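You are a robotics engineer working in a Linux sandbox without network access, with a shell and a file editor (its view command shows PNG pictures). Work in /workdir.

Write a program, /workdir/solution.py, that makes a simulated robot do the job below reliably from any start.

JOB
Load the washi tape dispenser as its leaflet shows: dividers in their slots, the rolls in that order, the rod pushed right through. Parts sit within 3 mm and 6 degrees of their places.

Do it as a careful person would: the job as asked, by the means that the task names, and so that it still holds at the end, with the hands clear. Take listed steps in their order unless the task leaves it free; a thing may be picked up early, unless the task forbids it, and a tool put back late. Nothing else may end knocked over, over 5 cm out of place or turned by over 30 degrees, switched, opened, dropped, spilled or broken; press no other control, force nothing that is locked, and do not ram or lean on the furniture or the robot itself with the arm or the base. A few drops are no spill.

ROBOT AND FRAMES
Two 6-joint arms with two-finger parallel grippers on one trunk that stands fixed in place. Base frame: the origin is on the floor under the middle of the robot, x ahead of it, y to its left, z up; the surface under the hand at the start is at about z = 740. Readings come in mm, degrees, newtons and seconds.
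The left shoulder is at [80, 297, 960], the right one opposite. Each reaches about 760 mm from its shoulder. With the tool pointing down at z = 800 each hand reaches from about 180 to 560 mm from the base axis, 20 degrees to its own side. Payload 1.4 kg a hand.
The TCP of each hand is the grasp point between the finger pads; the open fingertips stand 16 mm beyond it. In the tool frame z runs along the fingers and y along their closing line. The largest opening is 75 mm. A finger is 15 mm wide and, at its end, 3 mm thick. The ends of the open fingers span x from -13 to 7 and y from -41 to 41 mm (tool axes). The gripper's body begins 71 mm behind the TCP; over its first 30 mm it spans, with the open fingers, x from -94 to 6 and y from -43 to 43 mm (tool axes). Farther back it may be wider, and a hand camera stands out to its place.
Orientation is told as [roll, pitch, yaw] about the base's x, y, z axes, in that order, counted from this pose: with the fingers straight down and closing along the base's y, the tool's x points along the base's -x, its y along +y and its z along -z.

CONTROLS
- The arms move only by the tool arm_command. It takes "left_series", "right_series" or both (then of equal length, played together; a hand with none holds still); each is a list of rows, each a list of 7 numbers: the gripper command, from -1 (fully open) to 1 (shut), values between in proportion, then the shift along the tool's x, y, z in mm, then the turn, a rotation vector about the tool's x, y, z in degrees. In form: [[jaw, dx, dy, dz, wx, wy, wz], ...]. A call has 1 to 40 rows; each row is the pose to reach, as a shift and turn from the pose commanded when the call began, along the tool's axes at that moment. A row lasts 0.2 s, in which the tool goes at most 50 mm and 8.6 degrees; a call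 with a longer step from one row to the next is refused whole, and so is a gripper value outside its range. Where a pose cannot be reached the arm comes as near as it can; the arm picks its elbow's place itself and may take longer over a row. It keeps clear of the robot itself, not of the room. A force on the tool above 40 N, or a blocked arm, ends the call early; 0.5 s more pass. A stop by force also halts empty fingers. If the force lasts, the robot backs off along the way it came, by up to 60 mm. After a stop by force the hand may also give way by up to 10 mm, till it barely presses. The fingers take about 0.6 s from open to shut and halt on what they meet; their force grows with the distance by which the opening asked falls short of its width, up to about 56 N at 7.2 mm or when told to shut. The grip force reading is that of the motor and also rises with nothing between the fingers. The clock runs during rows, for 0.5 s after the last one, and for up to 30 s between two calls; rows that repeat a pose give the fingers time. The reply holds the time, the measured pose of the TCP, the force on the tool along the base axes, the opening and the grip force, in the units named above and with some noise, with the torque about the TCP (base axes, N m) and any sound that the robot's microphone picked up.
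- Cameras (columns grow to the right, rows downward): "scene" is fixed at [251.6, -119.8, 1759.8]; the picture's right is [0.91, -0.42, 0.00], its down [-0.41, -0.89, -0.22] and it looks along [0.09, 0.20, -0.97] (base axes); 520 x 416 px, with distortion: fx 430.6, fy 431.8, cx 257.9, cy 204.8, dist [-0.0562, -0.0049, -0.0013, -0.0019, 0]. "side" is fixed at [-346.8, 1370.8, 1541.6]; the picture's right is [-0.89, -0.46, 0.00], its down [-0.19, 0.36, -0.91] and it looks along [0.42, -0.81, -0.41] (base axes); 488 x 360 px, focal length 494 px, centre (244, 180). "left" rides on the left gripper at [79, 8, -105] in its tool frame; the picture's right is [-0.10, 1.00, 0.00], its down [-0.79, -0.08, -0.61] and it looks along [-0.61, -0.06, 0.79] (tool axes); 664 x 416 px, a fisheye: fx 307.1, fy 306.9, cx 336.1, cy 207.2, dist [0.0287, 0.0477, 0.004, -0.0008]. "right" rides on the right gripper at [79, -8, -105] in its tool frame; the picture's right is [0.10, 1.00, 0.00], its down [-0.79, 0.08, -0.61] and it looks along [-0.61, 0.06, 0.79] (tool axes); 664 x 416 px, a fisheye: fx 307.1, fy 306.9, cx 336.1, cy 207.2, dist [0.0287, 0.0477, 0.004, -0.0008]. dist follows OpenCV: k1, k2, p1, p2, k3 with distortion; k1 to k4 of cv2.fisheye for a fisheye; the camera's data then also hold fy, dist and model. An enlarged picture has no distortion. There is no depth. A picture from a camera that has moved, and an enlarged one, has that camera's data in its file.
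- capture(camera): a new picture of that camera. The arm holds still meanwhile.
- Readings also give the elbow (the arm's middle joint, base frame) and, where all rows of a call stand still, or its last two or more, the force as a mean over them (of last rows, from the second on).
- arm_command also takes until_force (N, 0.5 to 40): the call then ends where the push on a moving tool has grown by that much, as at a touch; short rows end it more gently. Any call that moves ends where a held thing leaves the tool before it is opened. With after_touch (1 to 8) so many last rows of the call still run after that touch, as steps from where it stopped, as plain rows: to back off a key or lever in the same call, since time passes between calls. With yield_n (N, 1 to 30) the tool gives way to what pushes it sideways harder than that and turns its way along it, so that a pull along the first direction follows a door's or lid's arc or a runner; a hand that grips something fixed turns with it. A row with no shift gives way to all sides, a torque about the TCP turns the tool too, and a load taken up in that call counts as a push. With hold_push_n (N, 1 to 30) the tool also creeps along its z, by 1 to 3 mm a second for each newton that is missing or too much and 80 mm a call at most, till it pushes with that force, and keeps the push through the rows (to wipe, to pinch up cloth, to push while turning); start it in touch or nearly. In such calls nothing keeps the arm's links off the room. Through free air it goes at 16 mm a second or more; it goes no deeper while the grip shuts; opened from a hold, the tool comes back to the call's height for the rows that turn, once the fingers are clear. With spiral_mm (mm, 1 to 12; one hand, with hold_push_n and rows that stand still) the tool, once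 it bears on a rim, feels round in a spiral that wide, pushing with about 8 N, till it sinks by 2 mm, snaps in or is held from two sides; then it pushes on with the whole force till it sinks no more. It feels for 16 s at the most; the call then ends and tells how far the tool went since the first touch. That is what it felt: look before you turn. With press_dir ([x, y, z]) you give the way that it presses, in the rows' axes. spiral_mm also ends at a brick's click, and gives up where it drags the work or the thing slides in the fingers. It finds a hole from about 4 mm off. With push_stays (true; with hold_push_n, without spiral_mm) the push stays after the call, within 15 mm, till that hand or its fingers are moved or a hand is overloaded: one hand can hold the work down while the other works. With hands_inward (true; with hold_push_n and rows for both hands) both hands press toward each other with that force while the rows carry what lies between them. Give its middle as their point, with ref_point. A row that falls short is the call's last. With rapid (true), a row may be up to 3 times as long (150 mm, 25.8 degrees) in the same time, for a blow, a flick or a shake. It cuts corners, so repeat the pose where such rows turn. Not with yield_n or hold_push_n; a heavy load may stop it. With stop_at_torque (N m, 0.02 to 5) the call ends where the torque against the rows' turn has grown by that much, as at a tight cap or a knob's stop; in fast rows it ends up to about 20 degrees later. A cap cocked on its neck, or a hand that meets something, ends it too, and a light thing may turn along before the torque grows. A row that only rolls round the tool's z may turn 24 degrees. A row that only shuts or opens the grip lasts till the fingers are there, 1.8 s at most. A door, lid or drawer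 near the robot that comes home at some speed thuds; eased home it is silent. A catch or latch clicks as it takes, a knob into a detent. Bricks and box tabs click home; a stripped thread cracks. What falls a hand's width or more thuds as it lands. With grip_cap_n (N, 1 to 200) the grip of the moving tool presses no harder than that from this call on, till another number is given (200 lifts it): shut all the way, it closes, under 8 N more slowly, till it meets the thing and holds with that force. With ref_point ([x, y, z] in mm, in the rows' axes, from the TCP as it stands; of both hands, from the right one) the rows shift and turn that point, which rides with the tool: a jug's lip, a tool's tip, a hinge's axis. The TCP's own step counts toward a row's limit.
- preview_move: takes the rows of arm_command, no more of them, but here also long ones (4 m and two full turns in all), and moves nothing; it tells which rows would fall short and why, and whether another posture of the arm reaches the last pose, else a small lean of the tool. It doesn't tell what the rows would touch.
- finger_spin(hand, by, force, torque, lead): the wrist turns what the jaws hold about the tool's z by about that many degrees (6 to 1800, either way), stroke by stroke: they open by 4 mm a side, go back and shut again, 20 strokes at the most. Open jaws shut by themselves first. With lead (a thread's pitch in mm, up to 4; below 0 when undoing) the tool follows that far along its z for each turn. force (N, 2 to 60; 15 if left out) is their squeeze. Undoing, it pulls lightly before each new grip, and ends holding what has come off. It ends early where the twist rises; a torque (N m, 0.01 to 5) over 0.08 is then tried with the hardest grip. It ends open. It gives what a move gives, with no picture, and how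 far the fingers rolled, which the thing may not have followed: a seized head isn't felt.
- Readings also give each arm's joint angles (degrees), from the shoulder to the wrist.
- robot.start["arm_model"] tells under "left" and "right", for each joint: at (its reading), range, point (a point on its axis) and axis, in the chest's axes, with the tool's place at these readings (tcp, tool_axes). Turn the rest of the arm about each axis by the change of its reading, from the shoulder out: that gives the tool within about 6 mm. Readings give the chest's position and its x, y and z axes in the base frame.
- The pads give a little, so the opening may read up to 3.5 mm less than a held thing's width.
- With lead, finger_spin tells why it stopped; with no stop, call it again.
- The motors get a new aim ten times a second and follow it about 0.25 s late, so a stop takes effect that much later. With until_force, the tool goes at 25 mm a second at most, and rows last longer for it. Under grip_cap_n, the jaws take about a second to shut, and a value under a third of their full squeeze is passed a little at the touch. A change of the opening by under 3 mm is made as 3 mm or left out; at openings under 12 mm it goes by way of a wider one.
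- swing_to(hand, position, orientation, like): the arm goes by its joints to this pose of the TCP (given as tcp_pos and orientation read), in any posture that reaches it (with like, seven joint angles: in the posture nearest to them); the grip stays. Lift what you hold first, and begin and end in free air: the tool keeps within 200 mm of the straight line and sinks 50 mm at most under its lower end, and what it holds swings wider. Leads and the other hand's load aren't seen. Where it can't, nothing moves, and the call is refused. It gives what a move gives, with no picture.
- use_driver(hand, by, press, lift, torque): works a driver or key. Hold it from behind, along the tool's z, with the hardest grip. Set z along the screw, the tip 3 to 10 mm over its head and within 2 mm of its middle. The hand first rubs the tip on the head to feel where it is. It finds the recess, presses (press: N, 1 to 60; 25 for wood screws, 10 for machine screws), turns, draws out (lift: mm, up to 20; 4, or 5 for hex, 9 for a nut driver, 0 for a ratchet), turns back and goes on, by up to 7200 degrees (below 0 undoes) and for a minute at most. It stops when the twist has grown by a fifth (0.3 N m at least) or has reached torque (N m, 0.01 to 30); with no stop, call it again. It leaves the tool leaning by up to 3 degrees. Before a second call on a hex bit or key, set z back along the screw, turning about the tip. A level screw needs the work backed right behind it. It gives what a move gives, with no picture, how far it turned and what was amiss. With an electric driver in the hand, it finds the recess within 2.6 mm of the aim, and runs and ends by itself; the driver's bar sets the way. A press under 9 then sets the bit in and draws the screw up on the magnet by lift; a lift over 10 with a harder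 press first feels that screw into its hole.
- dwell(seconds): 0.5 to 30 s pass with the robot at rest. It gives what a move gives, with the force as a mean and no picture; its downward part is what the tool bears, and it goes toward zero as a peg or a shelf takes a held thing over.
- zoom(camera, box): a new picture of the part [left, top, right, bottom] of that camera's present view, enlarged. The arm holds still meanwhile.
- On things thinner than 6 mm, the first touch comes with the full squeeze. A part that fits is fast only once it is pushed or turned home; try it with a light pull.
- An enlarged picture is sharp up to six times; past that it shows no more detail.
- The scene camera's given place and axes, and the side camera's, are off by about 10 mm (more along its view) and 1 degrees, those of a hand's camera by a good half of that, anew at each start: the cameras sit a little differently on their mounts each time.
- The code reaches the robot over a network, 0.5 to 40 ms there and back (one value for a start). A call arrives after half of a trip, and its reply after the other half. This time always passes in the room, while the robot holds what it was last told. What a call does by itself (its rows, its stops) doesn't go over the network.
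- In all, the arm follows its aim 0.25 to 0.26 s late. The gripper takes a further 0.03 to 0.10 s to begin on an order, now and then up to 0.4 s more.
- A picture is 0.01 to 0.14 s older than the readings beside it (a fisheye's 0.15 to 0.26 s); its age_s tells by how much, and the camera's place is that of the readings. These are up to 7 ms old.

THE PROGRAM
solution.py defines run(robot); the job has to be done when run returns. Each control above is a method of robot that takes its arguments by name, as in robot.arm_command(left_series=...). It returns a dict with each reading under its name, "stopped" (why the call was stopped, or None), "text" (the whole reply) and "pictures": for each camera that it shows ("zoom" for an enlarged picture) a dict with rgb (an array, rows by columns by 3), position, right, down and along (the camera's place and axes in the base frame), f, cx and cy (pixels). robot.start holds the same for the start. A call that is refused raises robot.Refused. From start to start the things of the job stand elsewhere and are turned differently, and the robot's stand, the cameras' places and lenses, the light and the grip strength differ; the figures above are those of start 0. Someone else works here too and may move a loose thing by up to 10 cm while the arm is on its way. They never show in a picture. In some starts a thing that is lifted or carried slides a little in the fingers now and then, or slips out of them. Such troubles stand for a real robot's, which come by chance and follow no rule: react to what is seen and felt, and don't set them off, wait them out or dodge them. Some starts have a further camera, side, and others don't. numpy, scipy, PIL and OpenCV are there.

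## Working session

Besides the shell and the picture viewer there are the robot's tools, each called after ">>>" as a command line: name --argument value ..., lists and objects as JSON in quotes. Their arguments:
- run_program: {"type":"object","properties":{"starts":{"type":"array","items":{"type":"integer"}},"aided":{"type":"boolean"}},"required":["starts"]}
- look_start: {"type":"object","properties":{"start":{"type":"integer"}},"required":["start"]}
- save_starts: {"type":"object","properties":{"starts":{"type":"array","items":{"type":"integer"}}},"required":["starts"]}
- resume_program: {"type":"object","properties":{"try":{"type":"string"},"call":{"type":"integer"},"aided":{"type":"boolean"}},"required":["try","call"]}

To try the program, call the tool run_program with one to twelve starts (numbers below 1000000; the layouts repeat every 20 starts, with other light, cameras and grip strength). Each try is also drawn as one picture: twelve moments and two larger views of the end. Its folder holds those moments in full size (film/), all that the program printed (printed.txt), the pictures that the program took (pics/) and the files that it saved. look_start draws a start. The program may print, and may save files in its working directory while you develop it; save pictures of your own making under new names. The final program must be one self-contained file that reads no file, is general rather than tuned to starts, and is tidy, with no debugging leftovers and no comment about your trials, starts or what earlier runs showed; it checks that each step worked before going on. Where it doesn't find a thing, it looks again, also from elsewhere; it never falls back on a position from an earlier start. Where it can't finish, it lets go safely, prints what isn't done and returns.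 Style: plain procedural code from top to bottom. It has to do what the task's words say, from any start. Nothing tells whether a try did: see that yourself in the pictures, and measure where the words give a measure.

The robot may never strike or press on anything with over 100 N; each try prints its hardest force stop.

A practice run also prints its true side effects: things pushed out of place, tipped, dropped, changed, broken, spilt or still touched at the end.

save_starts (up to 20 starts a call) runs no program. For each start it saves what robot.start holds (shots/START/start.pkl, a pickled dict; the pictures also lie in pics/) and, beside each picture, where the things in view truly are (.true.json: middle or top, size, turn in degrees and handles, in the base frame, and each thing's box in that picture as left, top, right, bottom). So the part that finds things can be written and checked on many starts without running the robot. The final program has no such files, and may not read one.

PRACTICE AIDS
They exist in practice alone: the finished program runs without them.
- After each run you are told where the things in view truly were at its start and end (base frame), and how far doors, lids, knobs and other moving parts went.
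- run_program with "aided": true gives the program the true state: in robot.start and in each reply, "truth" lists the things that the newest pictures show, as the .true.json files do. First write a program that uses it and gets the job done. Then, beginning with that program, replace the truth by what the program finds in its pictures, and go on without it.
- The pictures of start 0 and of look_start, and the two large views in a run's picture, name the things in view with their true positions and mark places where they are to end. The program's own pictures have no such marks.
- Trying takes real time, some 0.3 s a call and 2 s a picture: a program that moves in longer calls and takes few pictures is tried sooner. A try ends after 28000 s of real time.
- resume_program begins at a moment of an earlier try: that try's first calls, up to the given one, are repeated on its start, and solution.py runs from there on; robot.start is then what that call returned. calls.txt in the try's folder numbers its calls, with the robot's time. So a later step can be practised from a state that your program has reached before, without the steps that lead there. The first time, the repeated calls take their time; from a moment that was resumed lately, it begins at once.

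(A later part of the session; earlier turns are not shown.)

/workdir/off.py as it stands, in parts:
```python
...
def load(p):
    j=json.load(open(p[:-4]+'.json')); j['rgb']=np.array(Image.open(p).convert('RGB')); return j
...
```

```bash
cd /workdir && cat src/50_parts.py
```

```text
# ---------------------------------------------------------------- holding and steering a part

def in_dispenser(rig, pose):
    return twist(inv(rig["dispenser"]) @ pose)


def held_pose(rig, hand):
    return tool_pose(rig, hand) @ rig[hand]["grip"]


def screens_for(rig, shape_or_part):
    """All known things that may hide the given one."""
    screens = hand_screens(rig)
    if shape_or_part is not DISPENSER and rig["dispenser"] is not None:
        screens.append((DISPENSER, rig["dispenser"]))
    screens += [(part["shape"], part["pose"]) for part in rig["seated"] if part is not shape_or_part]
    for hand in HANDS:
        if rig[hand]["held"] is not None and rig[hand]["held"] is not shape_or_part:
            screens.append((rig[hand]["held"]["shape"], held_pose(rig, hand)))
    return screens


def watch(rig, hand, span, points=np.zeros((0, 3))):
    """A view of the dispenser, and of these points, with the hand's pose corrected by it."""
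    for span in (span, 40):
        view = look(rig, hand, np.vstack([dispenser_points(rig), points]), 25 if span > 10 else 5)
        view["share"] = sight_dispenser(rig, hand, view, screens_for(rig, DISPENSER), span)
        if view["share"] > 0.35:
            return view
    draw(view, [(DISPENSER, rig["dispenser"])], "nodisp")  #dev
    raise Trouble("the dispenser is not to be seen")


def check_hold(rig, hand):
    if reading(rig, hand, "width") < rig[hand]["held"]["thickness"] * 0.55:
        raise Trouble("the " + rig[hand]["held"]["name"] + " has left the fingers")


def sight_held(rig, hand, span=4):
    """Fit the hand and its load to both hands' pictures. Gives the load's twist in the dispenser's frame."""
    check_hold(rig, hand)
    part, tool, grip = rig[hand]["held"], tool_pose(rig, hand), rig[hand]["grip"]
    shape, dispenser = part["shape"], rig["dispenser"]
    points = apply(tool @ grip, shape["points"])
    side = watch(rig, OTHER[hand], 5, points)
    own = look(rig, hand, np.vstack([dispenser_points(rig), points]), 25 if span > 10 else 5)
    fingers = hand_shape(float(reading(rig, hand, "width")))
    seated = [(other["shape"], other["pose"]) for other in rig["seated"] if other is not part]

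    def scene(state):
        moved = tool @ step(*state[:6])
        pose, view = moved @ grip @ step(*state[6:]), dict(own, pose=moved @ rig[hand]["mount"])
        screens = seated + [(fingers, moved)]
        return [(view, DISPENSER, dispenser, screens + [(shape, pose)]),
                (view, shape, pose, screens + [(DISPENSER, dispenser)]),
                (side, shape, pose, screens + [(DISPENSER, dispenser)])]

    def best_fit(starts, slack):
        spread = np.r_[[span / 2] * 3, [span / 5] * 3, np.multiply(part["play"], slack)]
        return max((adjust(scene, start, spread) for start in starts), key=lambda fit: sum(share_of([c]) for c in fit[1]))

    sightings = scene(np.zeros(12))
    by_own = dispenser @ inv(find_dispenser(own, dispenser, sightings[0][3], span)[0]) @ tool
    by_side = best_shift(*sightings[2], span)[1] @ inv(grip)
    state, counts = best_fit([np.r_[twist(inv(tool) @ start), np.zeros(6)] for start in (tool, by_own, by_side)], 1)
    if min(share_of([count]) for count in counts[1:]) < 0.42:
        starts = [state]
        for start in (tool, by_own):
            sightings = scene(np.r_[twist(inv(tool) @ start), np.zeros(6)])
            guess = start @ grip
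            trials = [guess @ step(0, 0, 0, *np.multiply(part["pivot"], turn)) for turn in range(-24, 25, 6)]
            pose, _ = locate([side, sightings[1][0]], shape, guess, np.multiply(part["play"], 4), sightings[1][3], trials, 15, 3)
            starts.append(np.r_[twist(inv(tool) @ start), twist(inv(guess) @ pose)])
        state, counts = best_fit(starts, 4)
    found = tool @ step(*state[:6]) @ grip @ step(*state[6:])
    log("held", part["name"], side["share"], np.array([share_of([c]) for c in counts]), in_dispenser(rig, found), "dT", state[:6].round(1), "dG", state[6:].round(1), "F", reading(rig, hand, "contact_force"), rig["readings"]["time_s"])  #dev
    for k in (1, 2): draw(scene(state)[k][0], [(shape, found), (DISPENSER, dispenser)], "held", scene(state)[k][3] + [(shape, found)])  #dev
    if share_of(counts[1:]) < 0.3:
        raise Trouble("the " + part["name"] + " is not to be seen in the fingers")
    rig[hand]["error"] = gap(tool @ step(*state[:6]), read_pose(rig, hand))
    rig[hand]["grip"] = grip @ step(*state[6:])
    return in_dispenser(rig, found)


def carry(rig, hand, place, pace=20.0, **options):
    """Bring the held part to a pose given in the dispenser's frame."""
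    reply = move(rig, hand, rig["dispenser"] @ place @ inv(rig[hand]["grip"]), pace, **options)
    check_hold(rig, hand)
    return reply


def steer(rig, hand, place, tolerance, tries=5):
    """Carry and look until the held part is at its place within the tolerances."""
    for _ in range(tries):
        carry(rig, hand, place, 8)
        found = sight_held(rig, hand)
        if (np.abs(found - twist(place)) < tolerance).all():
            break
    return found


def press(rig, hand, changes, force, way=(0, 0, -1)):
    """Run rows given in the dispenser's axes while pressing one way with a steady force."""
    axes = rig["dispenser"][:3, :3]
    changes = [np.r_[axes @ change[:3], axes @ change[3:]] for change in changes]
    way = axes @ way @ read_pose(rig, hand)[:3, :3]
    return play(rig, hand, changes, hold_push_n=force, press_dir=[float(value) for value in way])


def zigzag(axis, amplitude, count, cycles=1):
    """Rows that go to one side, to the other and back."""
    phases = 2 * np.pi * cycles * np.arange(1, count + 1) / count
    return np.outer(amplitude * 2 / np.pi * np.arcsin(np.sin(phases)), np.eye(6)[axis])


def ramp(change, count, rise):
    return np.outer(np.minimum(1, np.arange(1, count + 1) / rise), change)


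def lift(rig, hand, height, pace=20.0):
    return move(rig, hand, shifted(tool_pose(rig, hand), (0, 0, height)), pace)


def travel(rig, hand, goal):
    """Go to a pose by way of a height that clears everything on the board."""
    here = tool_pose(rig, hand)
    height = BOARD_Z + 125
    if here[2, 3] < height - 10 and norm((goal - here)[:2, 3]) > 15:
        lift(rig, hand, height - here[2, 3])
    move(rig, hand, shifted(goal, (0, 0, max(0, height - goal[2, 3]))), 35)
    if goal[2, 3] < height:
        move(rig, hand, goal)


def take_post(rig, hand):
    """Put the free hand where its camera sees the dispenser from the side."""
    side = 1 if hand == "left" else -1
    rig[hand]["jaw"] = -1.0
    travel(rig, hand, rig["dispenser"] @ frame((-40, side * 200, 190), tool_axes(-70 * side, 10, -30 * side)))
    watch(rig, hand, 40)


def sight_loose(rig, hand, part, span):
    """Find a loose part near where it was last seen, in this hand's own reckoning."""
    guess = part["pose"]
    view = look(rig, hand, apply(guess, part["shape"]["points"]), 14 + 1.5 * span)
    screens = screens_for(rig, part)
    trials = swings(view, guess, (-4, 0, 4), (0.92, 0.96, 1, 1.04, 1.08)) if span > 6 else [guess]
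    pose, share = locate([view], part["shape"], guess, (span, span, span, *part["sway"]), screens, trials, span)
    log("loose", part["name"], share, twist(inv(guess) @ pose))  #dev
    draw(view, [(part["shape"], pose)], "loose", screens)  #dev
    if share < 0.4:
        raise Trouble("the " + part["name"] + " is not where it was")
    part["pose"] = pose


def grip_part(rig, hand, part, grasp):
    grip = inv(tool_pose(rig, hand)) @ part["pose"]
    grip[1, 3] = inv(grasp)[1, 3]
    set_jaws(rig, hand, 0, grip_cap_n=part["squeeze"])
    log("closed", reading(rig, hand, "width"), reading(rig, hand, "grip_force"), rig["readings"]["time_s"])  #dev
    rig[hand]["held"], rig[hand]["grip"] = part, grip
    check_hold(rig, hand)


def pick(rig, hand, part, grasp):
    """Come down on a part under the camera's eye, grip it and lift it clear."""
    rig[hand]["jaw"] = 1 - part["opening"] / 37.5
    travel(rig, hand, shifted(part["pose"] @ grasp, (0, 0, 50)))
    sight_loose(rig, hand, part, 20)
    move(rig, hand, shifted(part["pose"] @ grasp, (0, 0, 26)), 12)
    sight_loose(rig, hand, part, 5)
    for _ in range(4):
        move(rig, hand, part["pose"] @ grasp, 9)
        sight_loose(rig, hand, part, 4)
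        miss = twist(inv(part["pose"]) @ tool_pose(rig, hand) @ inv(grasp))[3:], (inv(part["pose"]) @ tool_pose(rig, hand) - grasp)[:3, 3]
        log("  miss", miss[1], miss[0])  #dev
        if (np.abs(miss[1]) < part["aim"]).all():
            break
    grip_part(rig, hand, part, grasp)
    lift(rig, hand, 24, 8)
    check_hold(rig, hand)


def let_go(rig, hand, width):
    part = rig[hand]["held"]
    part["pose"] = held_pose(rig, hand)
    set_jaws(rig, hand, width)
    rig[hand]["held"] = None


def sight_seated(rig, part, place):
    """Where a part that was put into the dispenser has come to rest, or None."""
    guess = rig["dispenser"] @ place
    part["pose"] = guess
    views = [watch(rig, hand, 6, apply(guess, part["shape"]["points"])) for hand in HANDS]
    screens = screens_for(rig, part)
    pose, share = locate(views, part["shape"], guess, (2, 3, 4, *part["sway"]), screens, [guess], 8)
    log("seated", part["name"], share, in_dispenser(rig, pose))  #dev
    for view in views: draw(view, [(part["shape"], pose), (DISPENSER, rig["dispenser"])], "seated", screens + [(part["shape"], pose)])  #dev
    part["pose"] = pose
    return in_dispenser(rig, pose) - twist(place) if share > 0.35 else None


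# ---------------------------------------------------------------- the three kinds of part

def new_divider(pose):
    return {"name": "divider", "shape": DIVIDER, "pose": pose, "thickness": 4, "opening": 22, "squeeze": 45,
            "aim": (2.5, 1.2, 2), "sway": (1.5, 1.5, 3), "play": (3, 0.7, 3, 1, 4, 1), "pivot": (0, 1, 0)}


def new_roll(colour, pose):
    return {"name": colour + " roll", "shape": ROLL, "pose": pose, "thickness": 20, "opening": 38, "squeeze": 20,
            "aim": (2.5, 2, 1.3), "sway": (1.5, 0.01, 3), "play": (3, 1, 3, 1.5, 0.01, 1.5), "pivot": (0, 0, 0)}


def new_rod(pose):
    return {"name": "rod", "shape": ROD, "pose": pose, "thickness": 24, "opening": 42, "squeeze": 45,
            "aim": (1.5, 2, 2), "sway": (1.5, 0.01, 3), "play": (1, 3, 3, 4, 0.01, 2), "pivot": (1, 0, 0)}


def choose_grasp(rig, hand, part, grasps, places, enough=18):
    """The first grasp that leaves the joints room at the part and at its places."""
    poses = [shifted(part["pose"], (0, 0, up)) for up in (0, 70)] + [rig["dispenser"] @ place for place in places]
    rooms = [min(leeway(rig, hand, pose @ grasp) for pose in poses) for grasp in grasps]
    log("rooms", np.array(rooms))  #dev
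    return grasps[int(np.argmax(np.minimum(rooms, enough)))]


def set_divider(rig, hand, part, y):
    """Feel one lower corner into the slot, then the other, and press the divider down."""
    grasps = [frame((2, 0, 41), tool_axes(0, lean)) for lean in (25, 30, 35, 40, 45, 15)]
    pick(rig, hand, part, choose_grasp(rig, hand, part, grasps, [step(0, y, 8), step(0, y, 72)]))
    lift(rig, hand, 48)
    carry(rig, hand, step(0, y, 72))
    sight_held(rig, hand, 15)
    steer(rig, hand, step(-2.5, y, 60, ry=5), (3, 2, 3, 1.5, 2, 1.5))
    for attempt in range(4):
        found = steer(rig, hand, step(-2.7, y, 31, ry=5), (1.8, 2, 2, 1, 1.5, 0.8))
        sweep = zigzag(1, np.copysign(5 + attempt, y - found[1]), 30)
        press(rig, hand, np.vstack([np.zeros((6, 6)), sweep]), 2)
        found = sight_held(rig, hand)
        if 21.5 < found[2] < 26:
            press(rig, hand, ramp([3.5 - found[0], 0, 0, 0, 0, 0], 20, 8) + zigzag(1, 3 + attempt, 20), 2)
            found = sight_held(rig, hand)
        if found[2] < 21.5:
            break
    for force in (3, 5, 8):
        change = gap(step(0, y, found[2]) @ inv(rig[hand]["grip"]), inv(rig["dispenser"]) @ tool_pose(rig, hand))
        press(rig, hand, ramp(change * (1, 1, 0, 1, 1, 1), 16, 7) + zigzag(1, 2, 16), force)
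        found = sight_held(rig, hand)
        if found[2] < SLOT_FLOOR + 0.8:
            break
    let_go(rig, hand, 15)
    lift(rig, hand, 45, 10)
    rig["seated"].append(part)
    return sight_seated(rig, part, step(0, y, SLOT_FLOOR))


def set_roll(rig, hand, part, y):
    """Hold a roll by its rim, lower it between the dividers, and let it settle."""
    grasps = []
    for lean in (25, 30, 35, 40, 45, 15):
        grasps.append(frame((0, 0, 12), tool_axes(0, lean)) @ step(-3, 0, -16))
    pick(rig, hand, part, choose_grasp(rig, hand, part, grasps, [step(0, y, 45), step(0, y, 95)]))
    lift(rig, hand, 48)
    carry(rig, hand, step(0, y, 95))
    sight_held(rig, hand, 15)
    steer(rig, hand, step(0, y, 84), (2, 1, 2.5, 1.2, 90, 1.2))
    carry(rig, hand, step(0, y, 70), 4)
    found = sight_held(rig, hand)
    tips = apply(inv(rig[hand]["grip"]), box_corners((-8.3, 6), (0,), (16,)))
    low = WALL_TOP + 2 - tips[:, 2].min()
    steer(rig, hand, step(0, y, low + 5), (2, 2, 2.5, 2, 90, 2))
    steer(rig, hand, step(0, y, low), (2, 2, 1.5, 2, 90, 2), 2)
    let_go(rig, hand, 26)
    lift(rig, hand, 40, 10)
    rig["seated"].append(part)
    return sight_seated(rig, part, step(0, y, 37))


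def rod_at(depth, spin=0.0):
    """The rod's pose with its tip this far past the outside of the near wall."""
    return step(0, depth - WALL_Y - ROD_LENGTH, AXIS_Z, ry=spin)


def knob_grasp(lean):
    return frame((0, -12, -6), tool_axes(90, 0, lean)) @ step(1, 0, -16)


def rod_depth(rig, hand):
    return sight_held(rig, hand)[1] + WALL_Y + ROD_LENGTH


def brace(rig, hand):
    """Hook the fingertips over the far wall and lean on it, so that the dispenser can't slide or tip."""
    tips = [rig["dispenser"] @ frame((0, 64.5, WALL_TOP - 1), tool_axes(0, lean, -25)) @ step(z=-16) for lean in (10, 20, 30)]
    tip = max(tips, key=lambda pose: min(20, leeway(rig, hand, pose)))
    rig[hand]["jaw"] = 1 - 6.5 / 37.5
    travel(rig, hand, tip @ step(z=-45))
    watch(rig, hand, 30)
    for back in (18, 7, 7, 7, 7):
        move(rig, hand, tip @ step(z=-back), 10)
        watch(rig, hand, 5)
        if norm(twist(inv(tip) @ tool_pose(rig, hand))[:3] + (0, 0, 7)) < 1.5:
            break
    log("brace", twist(inv(tip) @ tool_pose(rig, hand)))  #dev
    play(rig, hand, [np.zeros(6)] * 18, hold_push_n=25, push_stays=True)
    watch(rig, hand, 10)
    log("braced", twist(inv(tip) @ tool_pose(rig, hand)), reading(rig, hand, "contact_force"), reading(rig, hand, "width"))  #dev


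def push_rod(rig, hand, spin, goal):
    """Push the rod on to a depth. The wrist bends under the load, so each stroke also sets the hand straight."""
    line = rig["dispenser"] @ rod_at(0, spin) @ inv(rig[hand]["grip"])
    way, start, sent = rig["dispenser"][:3, 1], read_pose(rig, hand), np.zeros(6)
    depth, gain, stalls = rod_depth(rig, hand), 0.0, 0
    while depth < goal - 0.7:
        change = gap(line, tool_pose(rig, hand))
        change -= np.clip(change, -0.3, 0.3)
        change[:3] += way * (min(np.clip(2 * gain, 7, 16), goal - depth + 4) - way @ change[:3])
        reply = play(rig, hand, ramp(change, 7, 6))
        sent += change
        gain = rod_depth(rig, hand) - depth
        depth += gain
        stalls = stalls + 1 if gain < 1 else 0
        push = -way @ reading(rig, hand, "contact_force")
        log("  push", depth, push, reply["stopped"], reading(rig, OTHER[hand], "contact_force"))  #dev
        if reply["stopped"] or (stalls > 1 and (push > 33 or depth < 1.5)) or stalls > 18:
            break
    slack = gap(read_pose(rig, hand), start) - sent
    log("slack", slack)  #dev
    play(rig, hand, ramp(slack, 12, 11))
    return rod_depth(rig, hand)


def set_rod(rig, hand, part):
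    """Start the rod by its knob, take a new grip that clears the wall, and push it home."""
    grasps = [step(ry=spin) @ knob_grasp(lean) for lean in (25, 20, 15, 10, 5, 0) for spin in (0, -15, 15)]
    grasp = choose_grasp(rig, hand, part, grasps, [], 14)
    pick(rig, hand, part, grasp)
    lift(rig, hand, 50)
    spins = [np.degrees(np.arctan2(grasp[0, 2], -grasp[2, 2])) - lean for lean in (0, 15, 30)]
    spin = max(spins, key=lambda spin: min(20, *(leeway(rig, hand, rig["dispenser"] @ rod_at(depth, spin) @ grasp) for depth in (-20, 125))))
    log("spin", spins, spin)  #dev
    carry(rig, hand, shifted(rod_at(-20, spin), (0, 0, 50)))
    sight_held(rig, hand, 25)
    steer(rig, hand, rod_at(-12, spin), (2, 3, 2, 1, 90, 1))
    brace(rig, OTHER[hand])
    for _ in range(3):
        steer(rig, hand, rod_at(-3.5, spin), (1.2, 2, 1.2, 0.6, 90, 0.6))
        depth = push_rod(rig, hand, spin, 72)
        if depth > 2:
            break
    let_go(rig, hand, 40)
    grasp = step(ry=-spins[0]) @ knob_grasp(35)
    for _ in range(3):
        move(rig, hand, part["pose"] @ grasp, 8)
        sight_loose(rig, hand, part, 5)
    grip_part(rig, hand, part, grasp)
    depth = push_rod(rig, hand, spin, ROD_LENGTH)
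    let_go(rig, hand, 40)
    move(rig, hand, tool_pose(rig, hand) @ step(z=-50), 10)
    move(rig, OTHER[hand], tool_pose(rig, OTHER[hand]) @ step(z=-60), 6)
    take_post(rig, hand)
    rig["seated"].append(part)
    return sight_seated(rig, part, rod_at(ROD_LENGTH))
```

```bash
cd /workdir && cat exp.py dbg.py mk.sh lg sm off.py; ls runs | tail -20
```

```text
def run(robot):
    rig=new_rig(Counted(robot))
    D=np.array(truth(robot,'green')[0]['centre'])+[-4,-124,0]
    rig['dispenser']=frame((D[0]+14,D[1],748)); W=rig['dispenser']
    move(rig,'left',frame((280,260,960),tool_axes())); move(rig,'right',frame((280,-260,960),tool_axes()))
    for h in HANDS:
        m0=rig[h]['mount']; s=calibrate_mount(rig,h); log('mount',h,s,twist(rig[h]['mount'])-twist(m0))
    data={}
    for h in HANDS: data[h]=(robot.capture(camera=h)['pictures'][h],tool_pose(rig,h)); rig['robot'].n+=1
    take_post(rig,'left')
    travel(rig,'right',W@frame((-10,-60,190),tool_axes(0,45)))
    data['leaf']=(rig['robot'].capture(camera='right')['pictures']['right'],tool_pose(rig,'right'))
    data['W']=W; data['mount']={h:rig[h]['mount'] for h in HANDS}
    _pickle.dump(data,open('survey.pkl','wb'))
    take_post(rig,'right')
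    for k in range(3):
        log('RESULT',set_divider(rig,'right',new_divider(W@step(20,-220-40*k,0)),(1-k)*PITCH))
    checkpoint(rig,'div')
    rolls(rig)
def rolls(rig):
    W=rig['dispenser']
    take_post(rig,'right')
    for k,(c,y) in enumerate((('pink',176),('yellow',280),('green',124),('blue',228))):
        log('RESULT',set_roll(rig,'left',new_roll(c,W@step(-10,y,23)),(1.5-k)*PITCH))
    checkpoint(rig,'rolls')
    rod(rig)
def rod(rig):
    W=rig['dispenser']
    take_post(rig,'left')
    log('RESULT',set_rod(rig,'right',new_rod(W@step(-115,-309.5,18))))
# ---- development only
import time as _time
_LOG=[]
def log(*a):
    s=' '.join(np.array2string(x,precision=2,suppress_small=True,max_line_width=200) if isinstance(x,np.ndarray) else (f'{x:.2f}' if isinstance(x,(float,np.floating)) else str(x)) for x in a)
    with open('log.txt','a') as f: f.write(s+'\n')
_N=[0]
def draw(view,items,name,screens=()):
    im=view['lens']['rgb'][:,:,::-1].copy()
    for (shape,pose),col in zip(items,[(0,0,255),(0,255,0),(255,0,255),(0,255,255)]*3):
        p,w=visible_edges(view,shape,pose,[s for s in screens if s[0] is not shape])
        if len(p):
            for u,v in edge_pixels(view,pose,p,w)[0]: cv2.circle(im,(int(u*16),int(v*16)),14,col,-1,shift=4)
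    _N[0]+=1; cv2.imwrite(f'o{_N[0]:03d}_{name}.jpg',im,[1,88])
def truth(robot,name):
    t=robot.start['truth']
    t=t['things'] if isinstance(t,dict) else t
    return [x for x in t if name in x['name']]
import pickle as _pickle
class Counted:
    def __init__(s,robot,n=0): s.r=robot; s.n=n; s.start=robot.start; s.Refused=robot.Refused
    def __getattr__(s,name):
        f=getattr(s.r,name)
        def g(**k):
            s.n+=1
            return f(**k)
        return g
def checkpoint(rig,name):
    d={k:v for k,v in rig.items() if k!='robot'}; d['n']=rig['robot'].n
    d['readings']={k:v for k,v in d['readings'].items() if k!='pictures'}
    _pickle.dump(d,open(f'cp_{name}.pkl','wb')); log('checkpoint',name,rig['robot'].n)
def restore(robot,path):
    d=_pickle.load(open('/workdir/runs/'+path,'rb')); d['robot']=Counted(robot,d['n']); return d
#!/bin/bash
cd /workdir; cat src/*.py dbg.py "$@" > solution.py; python3 -c "import solution"
#!/bin/bash
d=$(ls -d /workdir/runs/*_start$1 | tail -1); echo $d; sed 's/  */ /g; s/\[ /[/g; s/ \]/]/g' $d/log.txt
#!/bin/bash
# summary of the latest runs' logs
for s in "$@"; do d=$(ls -d /workdir/runs/*_start$s | tail -1); echo "== $d"; grep -E "^(RESULT|braced|slack|TROUBLE|NOTE)" $d/log.txt | sed 's/  */ /g; s/\[ /[/g; s/ \]/]/g' | cut -c1-130; grep "  push" $d/log.txt | awk '{printf "%d:%d ", $2, $3} END {print ""}'; done
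import json,glob,pickle,time
from solution import *
from PIL import Image
def load(p):
    j=json.load(open(p[:-4]+'.json')); j['rgb']=np.array(Image.open(p).convert('RGB')); return j
LAY={}
for ss,D in (((0,5,11,15),(350,66)),((1,6,17),(400,16)),((2,9,14,18),(450,66)),((3,),(350,-84)),((4,7,10),(350,-34)),((8,),(400,-84)),((12,19),(450,-34)),((13,),(500,16)),((16,),(350,116))):
    for s in ss: LAY[s]=frame((D[0]+14,D[1],748))
003_start13
004_start3
005_start0
005_start1
005_start2
005_start3
005_start4
005_start5
005_start6
005_start7
006_start1
007_start1
008_start1
009_start1
010_start1
011_start1
012_start1
013_start1
014_start13
014_start3
```

```bash
cd /workdir && ls start0/pics shots/3/pics shots/3 runs/014_start3 | head -80; cat shots/3/pics/000_scene.true.json | head -80
```

```text
runs/014_start3:
calls.txt
cp_div.pkl
cp_rolls.pkl
film
film.png
log.txt
o001_loose.jpg
o002_loose.jpg
o003_loose.jpg
o004_held.jpg
o005_held.jpg
o006_held.jpg
o007_held.jpg
o008_held.jpg
o009_held.jpg
o010_held.jpg
o011_held.jpg
o012_held.jpg
o013_held.jpg
o014_seated.jpg
o015_seated.jpg
o016_loose.jpg
o017_loose.jpg
o018_loose.jpg
o019_held.jpg
o020_held.jpg
o021_held.jpg
o022_held.jpg
o023_held.jpg
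o024_held.jpg
o025_held.jpg
o026_held.jpg
o027_held.jpg
o028_held.jpg
o029_held.jpg
o030_held.jpg
o031_seated.jpg
o032_seated.jpg
o033_loose.jpg
o034_loose.jpg
o035_loose.jpg
o036_loose.jpg
o037_held.jpg
o038_held.jpg
o039_held.jpg
o040_held.jpg
o041_held.jpg
o042_held.jpg
o043_held.jpg
o044_held.jpg
o045_held.jpg
o046_held.jpg
o047_held.jpg
o048_held.jpg
o049_seated.jpg
o050_seated.jpg
o051_loose.jpg
o052_loose.jpg
o053_loose.jpg
o054_held.jpg
o055_held.jpg
o056_held.jpg
o057_held.jpg
o058_held.jpg
o059_held.jpg
o060_held.jpg
o061_held.jpg
o062_held.jpg
o063_held.jpg
o064_seated.jpg
o065_seated.jpg
o066_loose.jpg
o067_loose.jpg
o068_loose.jpg
o069_loose.jpg
o070_held.jpg
o071_held.jpg
o072_held.jpg
o073_held.jpg
{"time_s": 0.0, "things": [{"name": "wooden divider", "centre": [384.0, -304.0, 772.0], "size": [4.0, 56.0, 48.0], "yaw": -90.0, "tilt": 0, "foot_top_z": [748.0, 796.0], "box": [169, 313, 188, 340]}, {"name": "wooden divider", "centre": [384.0, -344.0, 772.0], "size": [4.0, 56.0, 48.0], "yaw": -90.0, "tilt": 0, "foot_top_z": [748.0, 796.0], "box": [151, 325, 171, 352]}, {"name": "wooden divider", "centre": [384.0, -384.0, 772.0], "size": [4.0, 56.0, 48.0], "yaw": -90.0, "tilt": 0, "foot_top_z": [748.0, 796.0], "box": [133, 337, 155, 363]}, {"name": "pink washi roll", "centre": [354.0, 92.0, 771.0], "size": [46.0, 46.0, 20.0], "yaw": 0.0, "tilt": 90, "foot_top_z": [748.0, 794.0], "box": [315, 196, 335, 219]}, {"name": "yellow washi roll", "centre": [354.0, 196.0, 771.0], "size": [46.0, 46.0, 20.0], "yaw": 0.0, "tilt": 90, "foot_top_z": [748.0, 794.0], "box": [351, 172, 372, 194]}, {"name": "green washi roll", "centre": [354.0, 40.0, 771.0], "size": [46.0, 46.0, 20.0], "yaw": 0.0, "tilt": 90, "foot_top_z": [748.0, 794.0], "box": [296, 210, 317, 232]}, {"name": "blue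 washi roll", "centre": [354.0, 144.0, 771.0], "size": [46.0, 46.0, 20.0], "yaw": 0.0, "tilt": 90, "foot_top_z": [748.0, 794.0], "box": [333, 184, 353, 206]}, {"name": "knobbed rod", "centre": [249.0, -341.0, 766.0], "size": [24.0, 24.0, 145.0], "yaw": 1.0, "tilt": 90, "foot_top_z": [754.0, 778.0], "box": [97, 284, 126, 308]}, {"name": "tape dispenser", "centre": [350.0, -84.0, 776.0], "size": [130.0, 100.0, 56.0], "yaw": -90.0, "tilt": 0, "foot_top_z": [748.0, 804.0], "box": [220, 217, 298, 290]}, {"name": "tape project board", "centre": [334.0, -104.0, 753.0], "size": [700.0, 280.0, 26.0], "yaw": -90.0, "tilt": 0, "foot_top_z": [740.0, 766.0], "box": [73, 153, 410, 410]}, {"name": "dispenser leaflet", "centre": [662.0, -58.0, 873.0], "size": [420.0, 193.0, 265.0], "yaw": -99.0, "tilt": 0, "foot_top_z": [740.0, 1005.0], "box": [243, 280, 527, 424]}]}
```

View /workdir/start0/pics/000_scene.png

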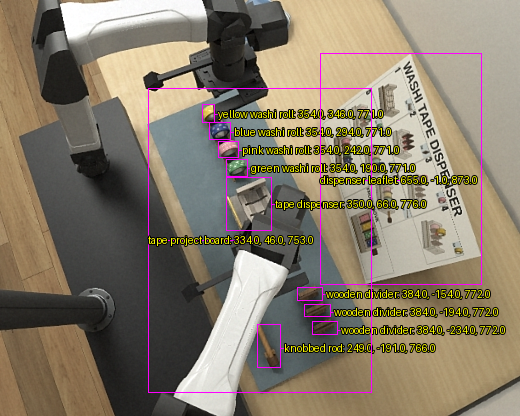

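```bash
cd /workdir && cat > t5.py <<'E'
import pickle,cv2,numpy as np
ims=[]
for r in ('014_start3','014_start13'):
    d=pickle.load(open(f'runs/{r}/survey.pkl','rb'))
    ims.append(np.hstack([d[k][0]['rgb'] for k in ('left','right','leaf')]))
cv2.imwrite('v/s.png',np.vstack(ims)[:,:,::-1])
E
python3 t5.py; cat t4.py | head -50
```

```text
import json,cv2,numpy as np
from PIL import Image
def hsv(rgb): return cv2.cvtColor((rgb/255).astype(np.float32),cv2.COLOR_RGB2HSV)
C={'pink':(300,375,.15),'yellow':(38,70,.45),'green':(90,175,.25),'blue':(212,270,.42),'divider':(0,40,.25),'board':(140,240,.04),'dispenser':(0,360,-1)}
for wb in (0,1):
  R={k:[] for k in C}; G=[]
  for s in range(20):
    for h in ('left','right'):
        rgb=np.array(Image.open(f'shots/{s}/pics/000_{h}.png').convert('RGB')).astype(float)
        a=rgb[370:405,240:430].reshape(-1,3); a=a[a.sum(1)<np.percentile(a.sum(1),70)].mean(0); G.append(a/a[1])
        if wb: rgb=rgb*a.mean()/a
        H=hsv(cv2.GaussianBlur(rgb,(0,0),.7))
        for t in json.load(open(f'shots/{s}/pics/000_{h}.true.json'))['things']:
            for k,(lo,hi,sm) in C.items():
                if k in t['name'] and 'leaflet' not in t['name']:
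                    l,u,r,b=[max(0,x) for x in t['box']]; P=H[u:b,l:r].reshape(-1,3)
                    m=((P[:,0]-lo)%360<hi-lo)&(P[:,1]>sm)&(P[:,2]>.1)
                    if k=='dispenser': m=(P[:,2]>.3)&((P[:,0]<80)|(P[:,0]>300))
                    if m.sum()>40: R[k].append([np.median((P[m,0]-lo)%360+lo if k!='dispenser' else (P[m,0]+60)%360-60),np.median(P[m,1]),np.median(P[m,2])])
  print('wb',wb,np.percentile(G,[0,50,100],axis=0).round(2).tolist())
  for k in C: a=np.array(R[k]); print('  ',k,len(a),*[np.percentile(a[:,i],[0,10,50,90,100]).round(2).tolist() for i in range(3)])
```

View /workdir/v/s.png

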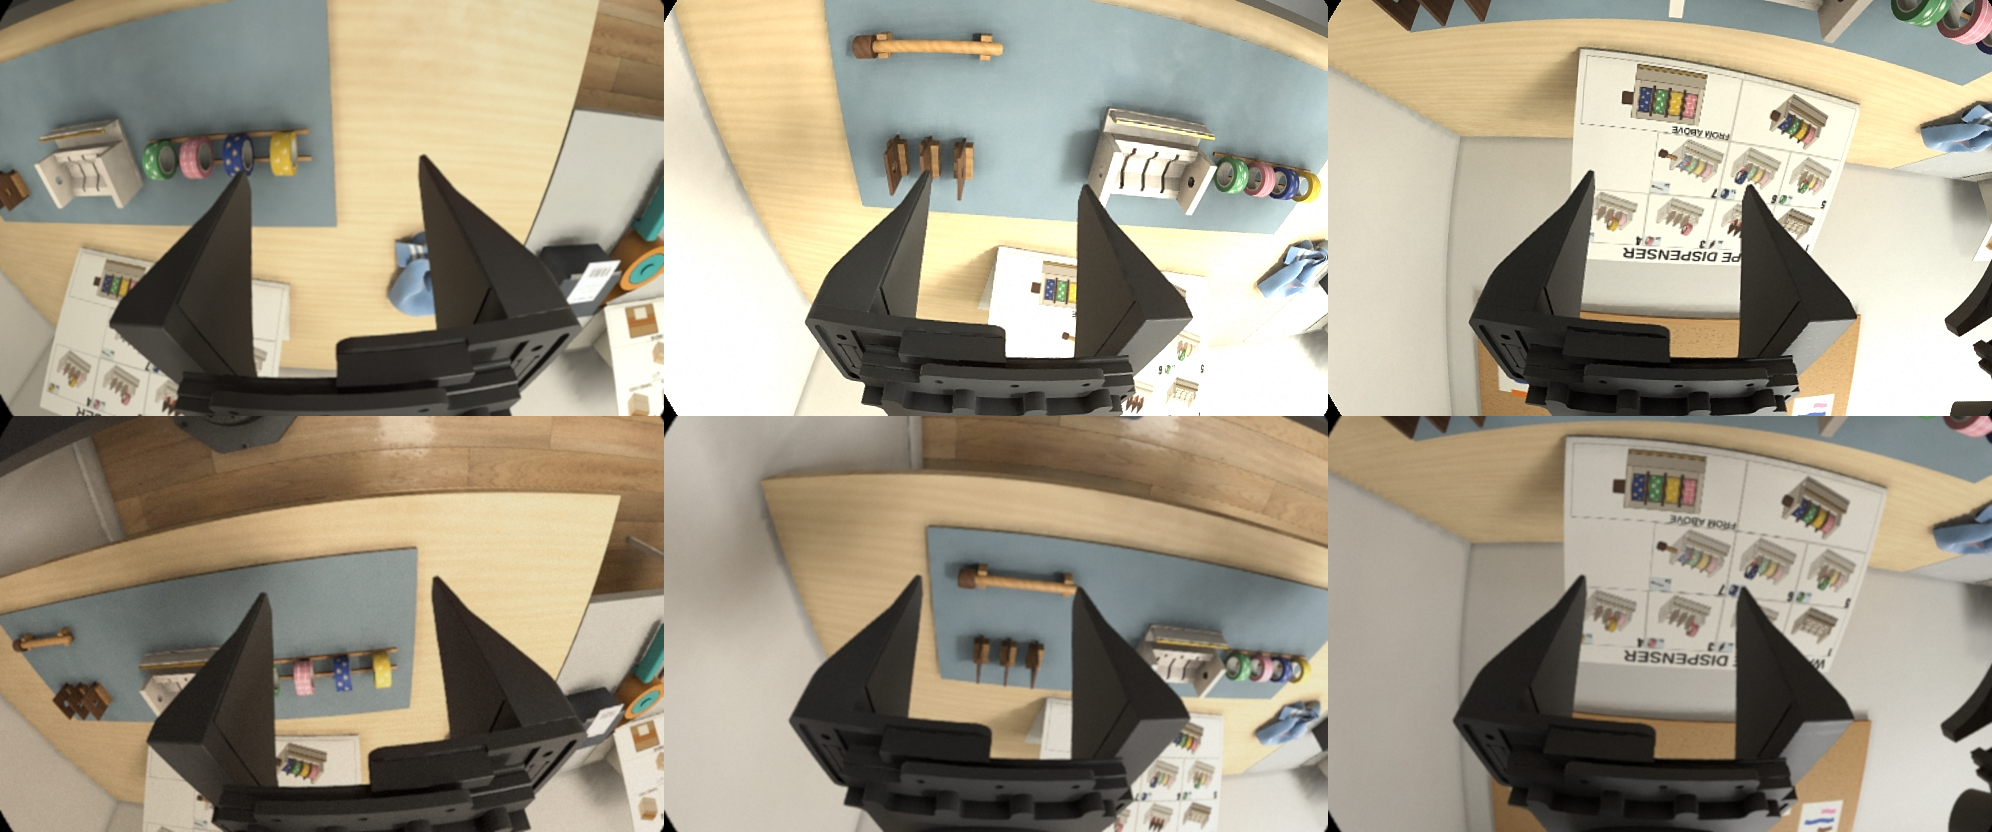

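```bash
cd /workdir && ./lg 3 | sed -n '/checkpoint rolls/,$p' | cut -c1-230; grep -n -i -E "rolls|253|254" runs/014_start3/calls.txt | head -5
```

```text
checkpoint rolls 253
 moved left [10. 10.7 -11. 1.3 -1.6 -0.1]
rooms [-13.49 -24.21 -4.75 -9.23 -18.66 -1.42 -4.98 -13.18 1.89 -0.63 -7.63 5.22 3.69 -2.11 8.55 8.01 3.48 11.89]
loose rod 0.78 [-4.3 2.01 -1.17 0.62 0. -0.28]
loose rod 0.78 [0.66 -2.15 1.69 -0.4 -0. -0.04]
loose rod 0.69 [0.94 1.12 -0.07 -0.54 0. 0.53]
 miss [-1.81 -1.21 -0.17] [0.76 0.08 -0.45]
loose rod 0.70 [0.08 -0.15 0.28 -0.41 -0. 0.12]
 miss [0.59 0.76 -0.33] [0.58 -0.01 0.02]
closed 22.8 41.2 267.50
spin [np.float64(-15.000000000000002), np.float64(-30.0), np.float64(-45.0)] -15.00
held rod 0.72 [0.23 0.67 0.69] [1.46 -213.21 84.98 0.64 -14.91 -0.07] dT [2.5 -1.2 1. 0.1 -0.8 0.4] dG [0.1 -0. -0.2 0.7 0. 0.3] F [-3.2 -0.5 -0.6] 272.40
held rod 0.71 [0.25 0.63 0.77] [-0.34 -201.06 38.11 1.45 -14.92 0.49] dT [-0.9 -1.2 -1.1 0. -0.5 -0.4] dG [-0.1 0.3 -0.7 0.7 0. -0.2] F [-0.3 0.2 0.4] 275.50
held rod 0.70 [0.28 0.67 0.75] [-0.13 -202.13 37.05 0.85 -15.13 -0.1] dT [0.5 -0.1 -1.1 0.1 0.2 -0.3] dG [-0.3 0.5 -0.8 0.8 -0. -0.3] F [-1.2 0.3 0.2] 277.10
 moved left [-5. -6.6 0.5 -1. 0.2 -0.6]
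brace [1.21 0.56 -6.58 0.31 0.1 0.05]
 moved left [-1.4 -0.8 -3.5 0.4 0.1 -0.1]
braced [-0.2 -2.24 -0.69 0.87 1.27 -0.71] [-2.2 13. 23.1] 7.1
held rod 0.66 [0.23 0.67 0.7] [0.85 -192.62 37.34 -0.12 -15.07 0.58] dT [-0.6 -0.7 -1. 0.1 0.1 -0.4] dG [-0.1 0.2 -0.5 -0.1 -0. -0.1] F [-1.4 -1.8 1.] 290.60
held rod 0.66 [0.27 0.68 0.69] [0.81 -192.2 37.44 0.21 -15.15 0.82] dT [-0.2 -0.1 -0.6 0.1 0.2 -0.3] dG [-0.2 0.3 -0.4 0.5 -0. -0.2] F [-1.4 -1.8 1.] 290.60
held rod 0.65 [0.27 0.68 0.69] [-0.69 -189.21 39.18 0.39 -14.75 0.63] dT [-0. -0. -0.2 0.1 0.3 -0.2] dG [0.1 -0.1 0.4 1.8 -0. -0.4] F [-1.3 -2.7 2.2] 293.90
 push 0.69 2.70 None [-1.1 12.2 23.1]
held rod 0.66 [0.31 0.68 0.7] [-2.54 -188.78 39.08 0.47 -14.72 -0.17] dT [0.3 0.2 -0.2 0.1 0.3 -0.1] dG [0. -0. 0.1 0.6 0. -0.2] F [-2.2 -5.3 0.2] 296.50
 push 1.12 5.30 None [-1.4 12.9 22.9]
held rod 0.65 [0.26 0.67 0.69] [-2.76 -188.55 39.36 0.44 -14.49 -0.28] dT [0.1 -0. -0.2 0.1 0.2 -0.1] dG [-0. 0. -0.1 -0. 0. -0.] F [-0.1 -6.2 2.2] 299.10
 push 1.35 6.20 None [-0.9 13.1 22.6]
slack [-4.97 -16.5 5.44 -5.46 0.88 -0.36]
held rod 0.65 [0. 0.68 0.67] [-2.88 -189.99 39.47 -0.06 -14.31 -0.52] dT [-0.4 -0.3 0.2 0. 0. 0.] dG [-0. 0.1 0. 0.7 0. -0.2] F [0.7 -2.3 1.1] 302.70
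held rod 0.65 [0. 0.69 0.68] [-0.81 -191.29 37.46 0.64 -14.6 0.1] dT [-0.7 -0.2 0.3 0. 0.1 -0.1] dG [0. 0. 0.1 0.5 0. -0.1] F [0.4 -0.2 0.7] 304.30
held rod 0.66 [0. 0.7 0.68] [-0.75 -191.37 36.05 1.22 -14.79 0.06] dT [-0.6 0.2 0.4 -0. -0. -0.] dG [-0. 0. 0. 0.5 0. -0.1] F [0.1 0.4 1.] 305.90
held rod 0.66 [0. 0.7 0.68] [-0.94 -190.77 36.75 1.04 -14.98 0.11] dT [-0.4 0.2 -0.2 -0. -0. -0.] dG [0. -0.1 0.1 0.2 0. -0.] F [-4.8 -1.4 1.5] 307.50
held rod 0.66 [0. 0.69 0.67] [-0.25 -191.29 37.41 0.59 -14.59 0.28] dT [-0.6 -0.2 -0.1 0. -0.1 -0.] dG [-0. 0. -0. -0. -0. 0.1] F [-2.6 -0.9 1.3] 309.10
held rod 0.66 [0. 0.67 0.67] [-0.68 -191.04 36.39 1.08 -15.09 0.11] dT [-0.6 0.2 0.1 0. -0. -0.1] dG [-0. 0. 0. 0.6 0. -0.1] F [1.2 1.3 -0.3] 310.60
held rod 0.65 [0. 0.68 0.68] [-0.81 -190.58 36.55 1.18 -15.09 0.19] dT [-0.4 0.1 -0.2 0. -0. -0.1] dG [0. -0. 0. 0.1 0. -0.] F [1.2 1.3 -0.3] 310.60
held rod 0.65 [0. 0.66 0.67] [-1.86 -189.19 39.47 0.16 -14.79 0.09] dT [-0.1 0.1 -0.4 -0. -0.1 0.1] dG [0.1 -0.1 0.3 0.7 -0. -0.1] F [-3.8 -1.7 2.] 313.90
 push 0.71 1.70 None [-0.9 13. 23.8]
held rod 0.66 [0. 0.66 0.66] [-2.19 -188.57 40.07 -0.12 -14.59 -0.02] dT [-0.1 0. -0.3 -0. -0. 0.1] dG [0.1 -0.1 0.5 1.4 0. -0.3] F [-2.9 -3.5 1.1] 316.50
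 push 1.33 3.50 None [-1.1 12.5 23.5]
held rod 0.66 [0. 0.66 0.65] [-2.23 -187.57 40.45 -0.04 -14.38 0.12] dT [0.3 0.3 -0.5 -0. 0.1 0.] dG [0.1 -0.1 0.2 0.1 0. -0.] F [-2.4 -6. 0.9] 319.10
 push 2.33 6.00 None [-0.8 11.1 23.2]
held rod 0.66 [0. 0.67 0.66] [-2.22 -186.48 40.13 0.13 -14.18 0.06] dT [-0.1 0.2 -0.1 0. 0.1 -0.1] dG [-0. 0. -0. 0.2 0. -0.1] F [-1.5 -5.7 0.] 321.70
 push 3.42 5.70 None [0.2 11.5 22.7]
held rod 0.65 [0. 0.66 0.66] [-2.93 -184.63 40.08 0.48 -14.27 -0.09] dT [-0.1 0.1 0.1 -0. 0.1 -0.] dG [-0. -0. -0. -0.3 0. 0.] F [0.6 -8.3 -1.6] 324.30
 push 5.27 8.30 None [-0.2 11.7 22.9]
held rod 0.66 [0. 0.67 0.66] [-3.28 -182.14 40.04 0.51 -14.36 -0.21] dT [0.1 0.3 -0.1 -0. 0.1 0.] dG [0. 0. 0. -0.1 0. 0.] F [0.7 -9.4 -0.5] 326.90
 push 7.76 9.40 None [-0.4 10.8 23.]
held rod 0.66 [0.17 0.67 0.65] [-2.88 -178.15 39.94 0.67 -14.02 0.] dT [0.4 0.7 0. -0. 0.2 0.] dG [0. -0. 0. -0.2 -0. 0.] F [1.4 -8.7 -0.7] 329.40
 push 11.75 8.70 None [-0.5 11.3 22.6]
held rod 0.66 [0.12 0.67 0.67] [-2.81 -170.26 38.21 1.52 -14.52 -0.16] dT [-0.2 0.1 -0. -0. -0. -0.] dG [-0. -0. -0. -0. 0. 0.] F [-3.8 -11.7 -0.4] 332.00
 push 19.64 11.70 None [-0.5 10.8 23.3]
held rod 0.67 [0.2 0.74 0.66] [-2.1 -156.31 39.93 0.55 -14.34 0.08] dT [0.5 0.2 0.3 0. 0.2 0.1] dG [-0. -0.1 0. -0.6 -0. 0.2] F [-7.1 -11.9 -0.8] 334.60
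 push 33.59 11.90 None [0. 12.1 22.4]
held rod 0.67 [0.14 0.76 0.6] [-2.4 -150.62 41.66 -0.6 -14.18 0.27] dT [-0.4 0.7 1.4 -0.1 0. 0.1] dG [-0.1 0.2 -0.3 0.6 0. -0.] F [-4.5 -16.8 -2.9] 337.20
 push 39.28 16.80 None [-2.9 14.5 23.7]
held rod 0.67 [0.17 0.74 0.57] [-2.5 -151.66 41.32 -0.7 -14.61 0.16] dT [1.6 0.4 0.1 0. 0.3 0.1] dG [0.3 -0.5 0.8 0.9 -0. -0.2] F [-4.4 -21. -1.6] 339.80
 push 38.24 21.00 None [1.3 11.7 23.5]
held rod 0.66 [0.24 0.75 0.59] [-2.72 -149.4 40.42 -0.21 -14.57 -0.25] dT [0.6 0.7 -0. -0.1 0.1 0.2] dG [-0.1 -0.1 -0.2 -0.8 -0. 0.3] F [0.1 -18.6 -3.4] 342.40
 push 40.50 18.60 None [1.3 13.3 23.7]
held rod 0.66 [0.54 0.59 0.47] [-1.13 -123.95 35.79 1.44 -14.4 -0.87] dT [0.1 0. -1.1 0.1 -0.4 0.4] dG [-0.9 0.6 -2.4 -5.1 0. 1.1] F [-5.4 -13.2 -2.] 345.10
 push 65.95 13.20 None [-1.1 13. 23.4]
held rod 0.64 [0.5 0.55 0.59] [-0.98 -122.69 38.85 -1.24 -14.88 -0.07] dT [1.2 0.7 2.5 0.1 -0.2 0.5] dG [0.1 -0.2 0.4 2.3 -0. -0.4] F [-5.3 -18.2 -3.1] 348.10
 push 67.21 18.20 None [1. 12.1 23.]
held rod 0.65 [0.46 0.55 0.55] [-0.99 -120.41 39.18 -1.62 -14.68 -0.06] dT [0.3 0.8 1.5 0.1 -0.2 0.3] dG [0.1 -0.2 0.3 0.8 -0. -0.2] F [-4.3 -19.6 -2.8] 350.60
 push 69.49 19.60 None [0.1 12.7 23.8]
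held rod 0.65 [0.47 0.53 0.47] [-0.61 -110.56 38.43 -0.07 -15.16 -0.47] dT [-0.1 0.4 -2.3 0. 0.1 0.2] dG [0.1 -0.2 0.1 -0.3 -0. -0.1] F [-0.9 -13.9 -4.2] 353.30
 push 79.34 13.90 None [0.3 13.3 24.9]
slack [-21.9 -52.4 27.29 -14.68 4.18 -0.68]
 moved left [0.3 -0.3 1.8 -1.4 -0. 0.1]
held rod 0.64 [0.38 0.58 0.35] [-0.77 -111.34 38.81 -5.88 -15.02 0.32] dT [-3.8 0.1 0.7 -0.1 -0.4 0.2] dG [-1.3 1.4 -3.4 -5.2 -0. 1.8] F [1.6 0.3 -7.3] 356.80
loose rod 0.45 [1.49 -2.1 -0.99 1.7 -0. -0.37]
loose rod 0.46 [0.33 0.12 0.48 1.56 -0. -0.88]
loose rod 0.46 [0.04 -1.02 0.52 0.64 0. -0.02]
closed 22.4 40.8 366.50
 moved left [0.1 -1.2 -2.3 1.9 -0. -0.2]
held rod 0.65 [0.44 0.45 0.57] [-0.94 -110.3 38.2 -0.04 -14.69 -1.23] dT [-1. 1.6 1.9 -0.3 -0.1 -0.1] dG [-0.1 1.3 -0.3 1.3 0. -1.] F [1.7 0.3 0.] 366.50
held rod 0.65 [0.46 0.47 0.57] [-1.02 -110.42 37.13 0.26 -13.86 -0.93] dT [0.5 -0.9 0.3 -0.3 -0.1 0.2] dG [0.4 -2.2 1.1 0.5 0. 0.2] F [-1.3 -5.5 3.7] 369.50
 push 79.48 5.50 None [-0.2 12. 22.1]
held rod 0.65 [0.44 0.53 0.55] [-0.99 -110.53 35.88 1.14 -14.17 -0.97] dT [0.1 0.3 0.1 -0.1 0.1 0.1] dG [0.2 -0.4 0.5 1.5 0. -0.1] F [2.1 -7.8 1.7] 372.10
 push 79.37 7.80 None [-2.4 12.6 23.9]
held rod 0.65 [0.45 0.48 0.58] [-0.97 -110.06 35.2 1.63 -14.61 -1.05] dT [0.2 -0.1 0.1 0.1 0.1 0.1] dG [-0. 0.1 0.2 0.9 -0. -0.3] F [-1.4 -7.8 1.5] 374.70
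 push 79.84 7.80 None [-1.3 12.2 23.1]
held rod 0.65 [0.38 0.47 0.57] [-1.07 -108.31 35.43 1.54 -14.72 -1.49] dT [-0.7 0.6 0.3 0.4 0.3 0.4] dG [-0. -0.2 0.1 -0.1 -0. -0.] F [-3.1 -9.4 0.4] 377.30
 push 81.59 9.40 None [-0.9 12.4 24.]
held rod 0.65 [0.4 0.45 0.49] [-0.49 -105.76 35.28 2.09 -14.53 -0.91] dT [0.5 0.2 0.2 -0.1 0.1 0.2] dG [0. 0.1 -0.2 -0.3 0. 0.2] F [0.8 -9.9 -1.7] 379.90
 push 84.14 9.90 None [-1.4 12.3 24.8]
held rod 0.65 [0.44 0.46 0.49] [-0.12 -102.13 36.16 1.23 -14.56 -0.42] dT [0.6 -0.1 -0.3 -0.1 0.1 0.1] dG [-0.1 0.2 -0.3 -1.1 0. 0.3] F [0.9 -9.6 -3.5] 382.50
 push 87.77 9.60 None [-1.2 12.2 24.4]
held rod 0.66 [0.44 0.46 0.5] [0.08 -95.56 36.99 -1.37 -14.45 -0.84] dT [-0.1 -0.5 0. -0.5 0.4 0.1] dG [-0.2 0.3 -0.9 -2.8 -0. -0.1] F [2.1 -10. -5.5] 385.10
 push 94.34 10.00 None [-1.2 12.3 24.]
held rod 0.66 [0.47 0.52 0.4] [-0.53 -86.41 37.93 -2.17 -14.87 -1.09] dT [0.5 0. -0.1 0.4 -0. 0.2] dG [0. -0.9 -0. -0.9 0. 0.7] F [1.8 -12.4 -7.1] 387.70
 push 103.49 12.40 None [-1.8 12.6 23.5]
held rod 0.66 [0.57 0.51 0.17] [0.05 -78.89 38.29 -2.35 -15.31 -0.21] dT [2.3 -0.9 -1.9 0.4 -0. -0.5] dG [-0.1 0.2 0. 0.4 -0. 0.3] F [-1.4 -14.7 -6.2] 390.80
 push 111.01 14.70 None [-0.8 12.6 24.4]
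held rod 0.66 [0.58 0.53 0.] [0.09 -68.21 38.25 -1.59 -15.4 0.87] dT [0.6 -0.6 0.3 0.1 0. -0.1] dG [-0. -0.7 0.3 0.4 -0. 0.9] F [-0.8 -16.2 -5.5] 393.70
 push 121.69 16.20 None [-1.5 13.4 23.9]
held rod 0.65 [0.58 0.5 0.] [0.13 -67.92 38.25 -1.76 -15.69 0.44] dT [0.5 -0.6 -1.1 0.1 0.1 -0.] dG [0. 0.1 0.1 1. 0. -0.2] F [0.6 -20.9 -2.7] 396.70
 push 121.98 20.90 None [-0.3 13.4 25.1]
held rod 0.66 [0.59 0.5 0.] [0.1 -67.94 38.15 -1.72 -15.14 0.41] dT [0.5 -0.3 -1.1 0.1 0.2 0.] dG [0. -0.1 0.1 0.3 0. 0.1] F [0.9 -25.2 6.9] 399.70
 push 121.96 25.20 None [-0.2 14.1 24.1]
held rod 0.64 [0.58 0.5 0.] [0.04 -67.95 37.74 -1.41 -14.72 0.12] dT [0.7 -0.3 -0.8 0.2 0.2 0.1] dG [-0. -0. 0.1 0.3 0. -0.] F [0.3 -27.1 12.8] 402.70
 push 121.95 27.10 None [0.3 13.3 25.7]
held rod 0.65 [0.58 0.51 0.] [0.12 -67.87 37.16 -1.21 -14.62 0.26] dT [1. -0.2 -0.4 -0. 0. -0.] dG [0. -0.2 0.1 0. 0. 0.1] F [-2.7 -30.7 14.3] 405.70
 push 122.03 30.70 None [0.6 13.5 25.]
 moved left [0.7 -0. 3.1 -0.3 -0.1 0.1]
held rod 0.65 [0.58 0.51 0.] [-0.06 -68.23 37.37 -1.59 -15.09 0.39] dT [-5.8 1.3 1.8 -0.1 -1.2 -0.3] dG [0.2 -0.9 0.6 0.5 0. -0.4] F [0.2 -2.4 4.2] 408.40
 push 121.67 2.40 stopped in row 6 (right hand): the force on the tool passed its limit at 42 N (the readings are from after the stop); the commanded pose is now the measured one [-0.8 5. 7.7]
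slack [-7.05 -79.62 -9.33 -24.68 1.31 -5.74]
held rod 0.65 [0.28 0.45 0.24] [-1.93 -85.63 37.61 -5.99 -14.47 -0.33] dT [-2.2 1.9 -2.8 0.4 0.7 -1.] dG [0.5 -1.6 1.3 2. 0. -0.] F [-2.6 14.8 15.2] 412.40
 moved right [5.9 -4. 2.8 -0.7 -1.6 -0.1]
 moved left [1.9 2.6 -0.1 -0.1 0. 0.1]
seated rod 0.18 [0.04 -65.89 37.39 0.07 -0. -0.65]
RESULT None
251:251 253.7 s arm_command
252:252 253.7 s zoom
253:253 253.9 s zoom
254:254 255.2 s arm_command
```

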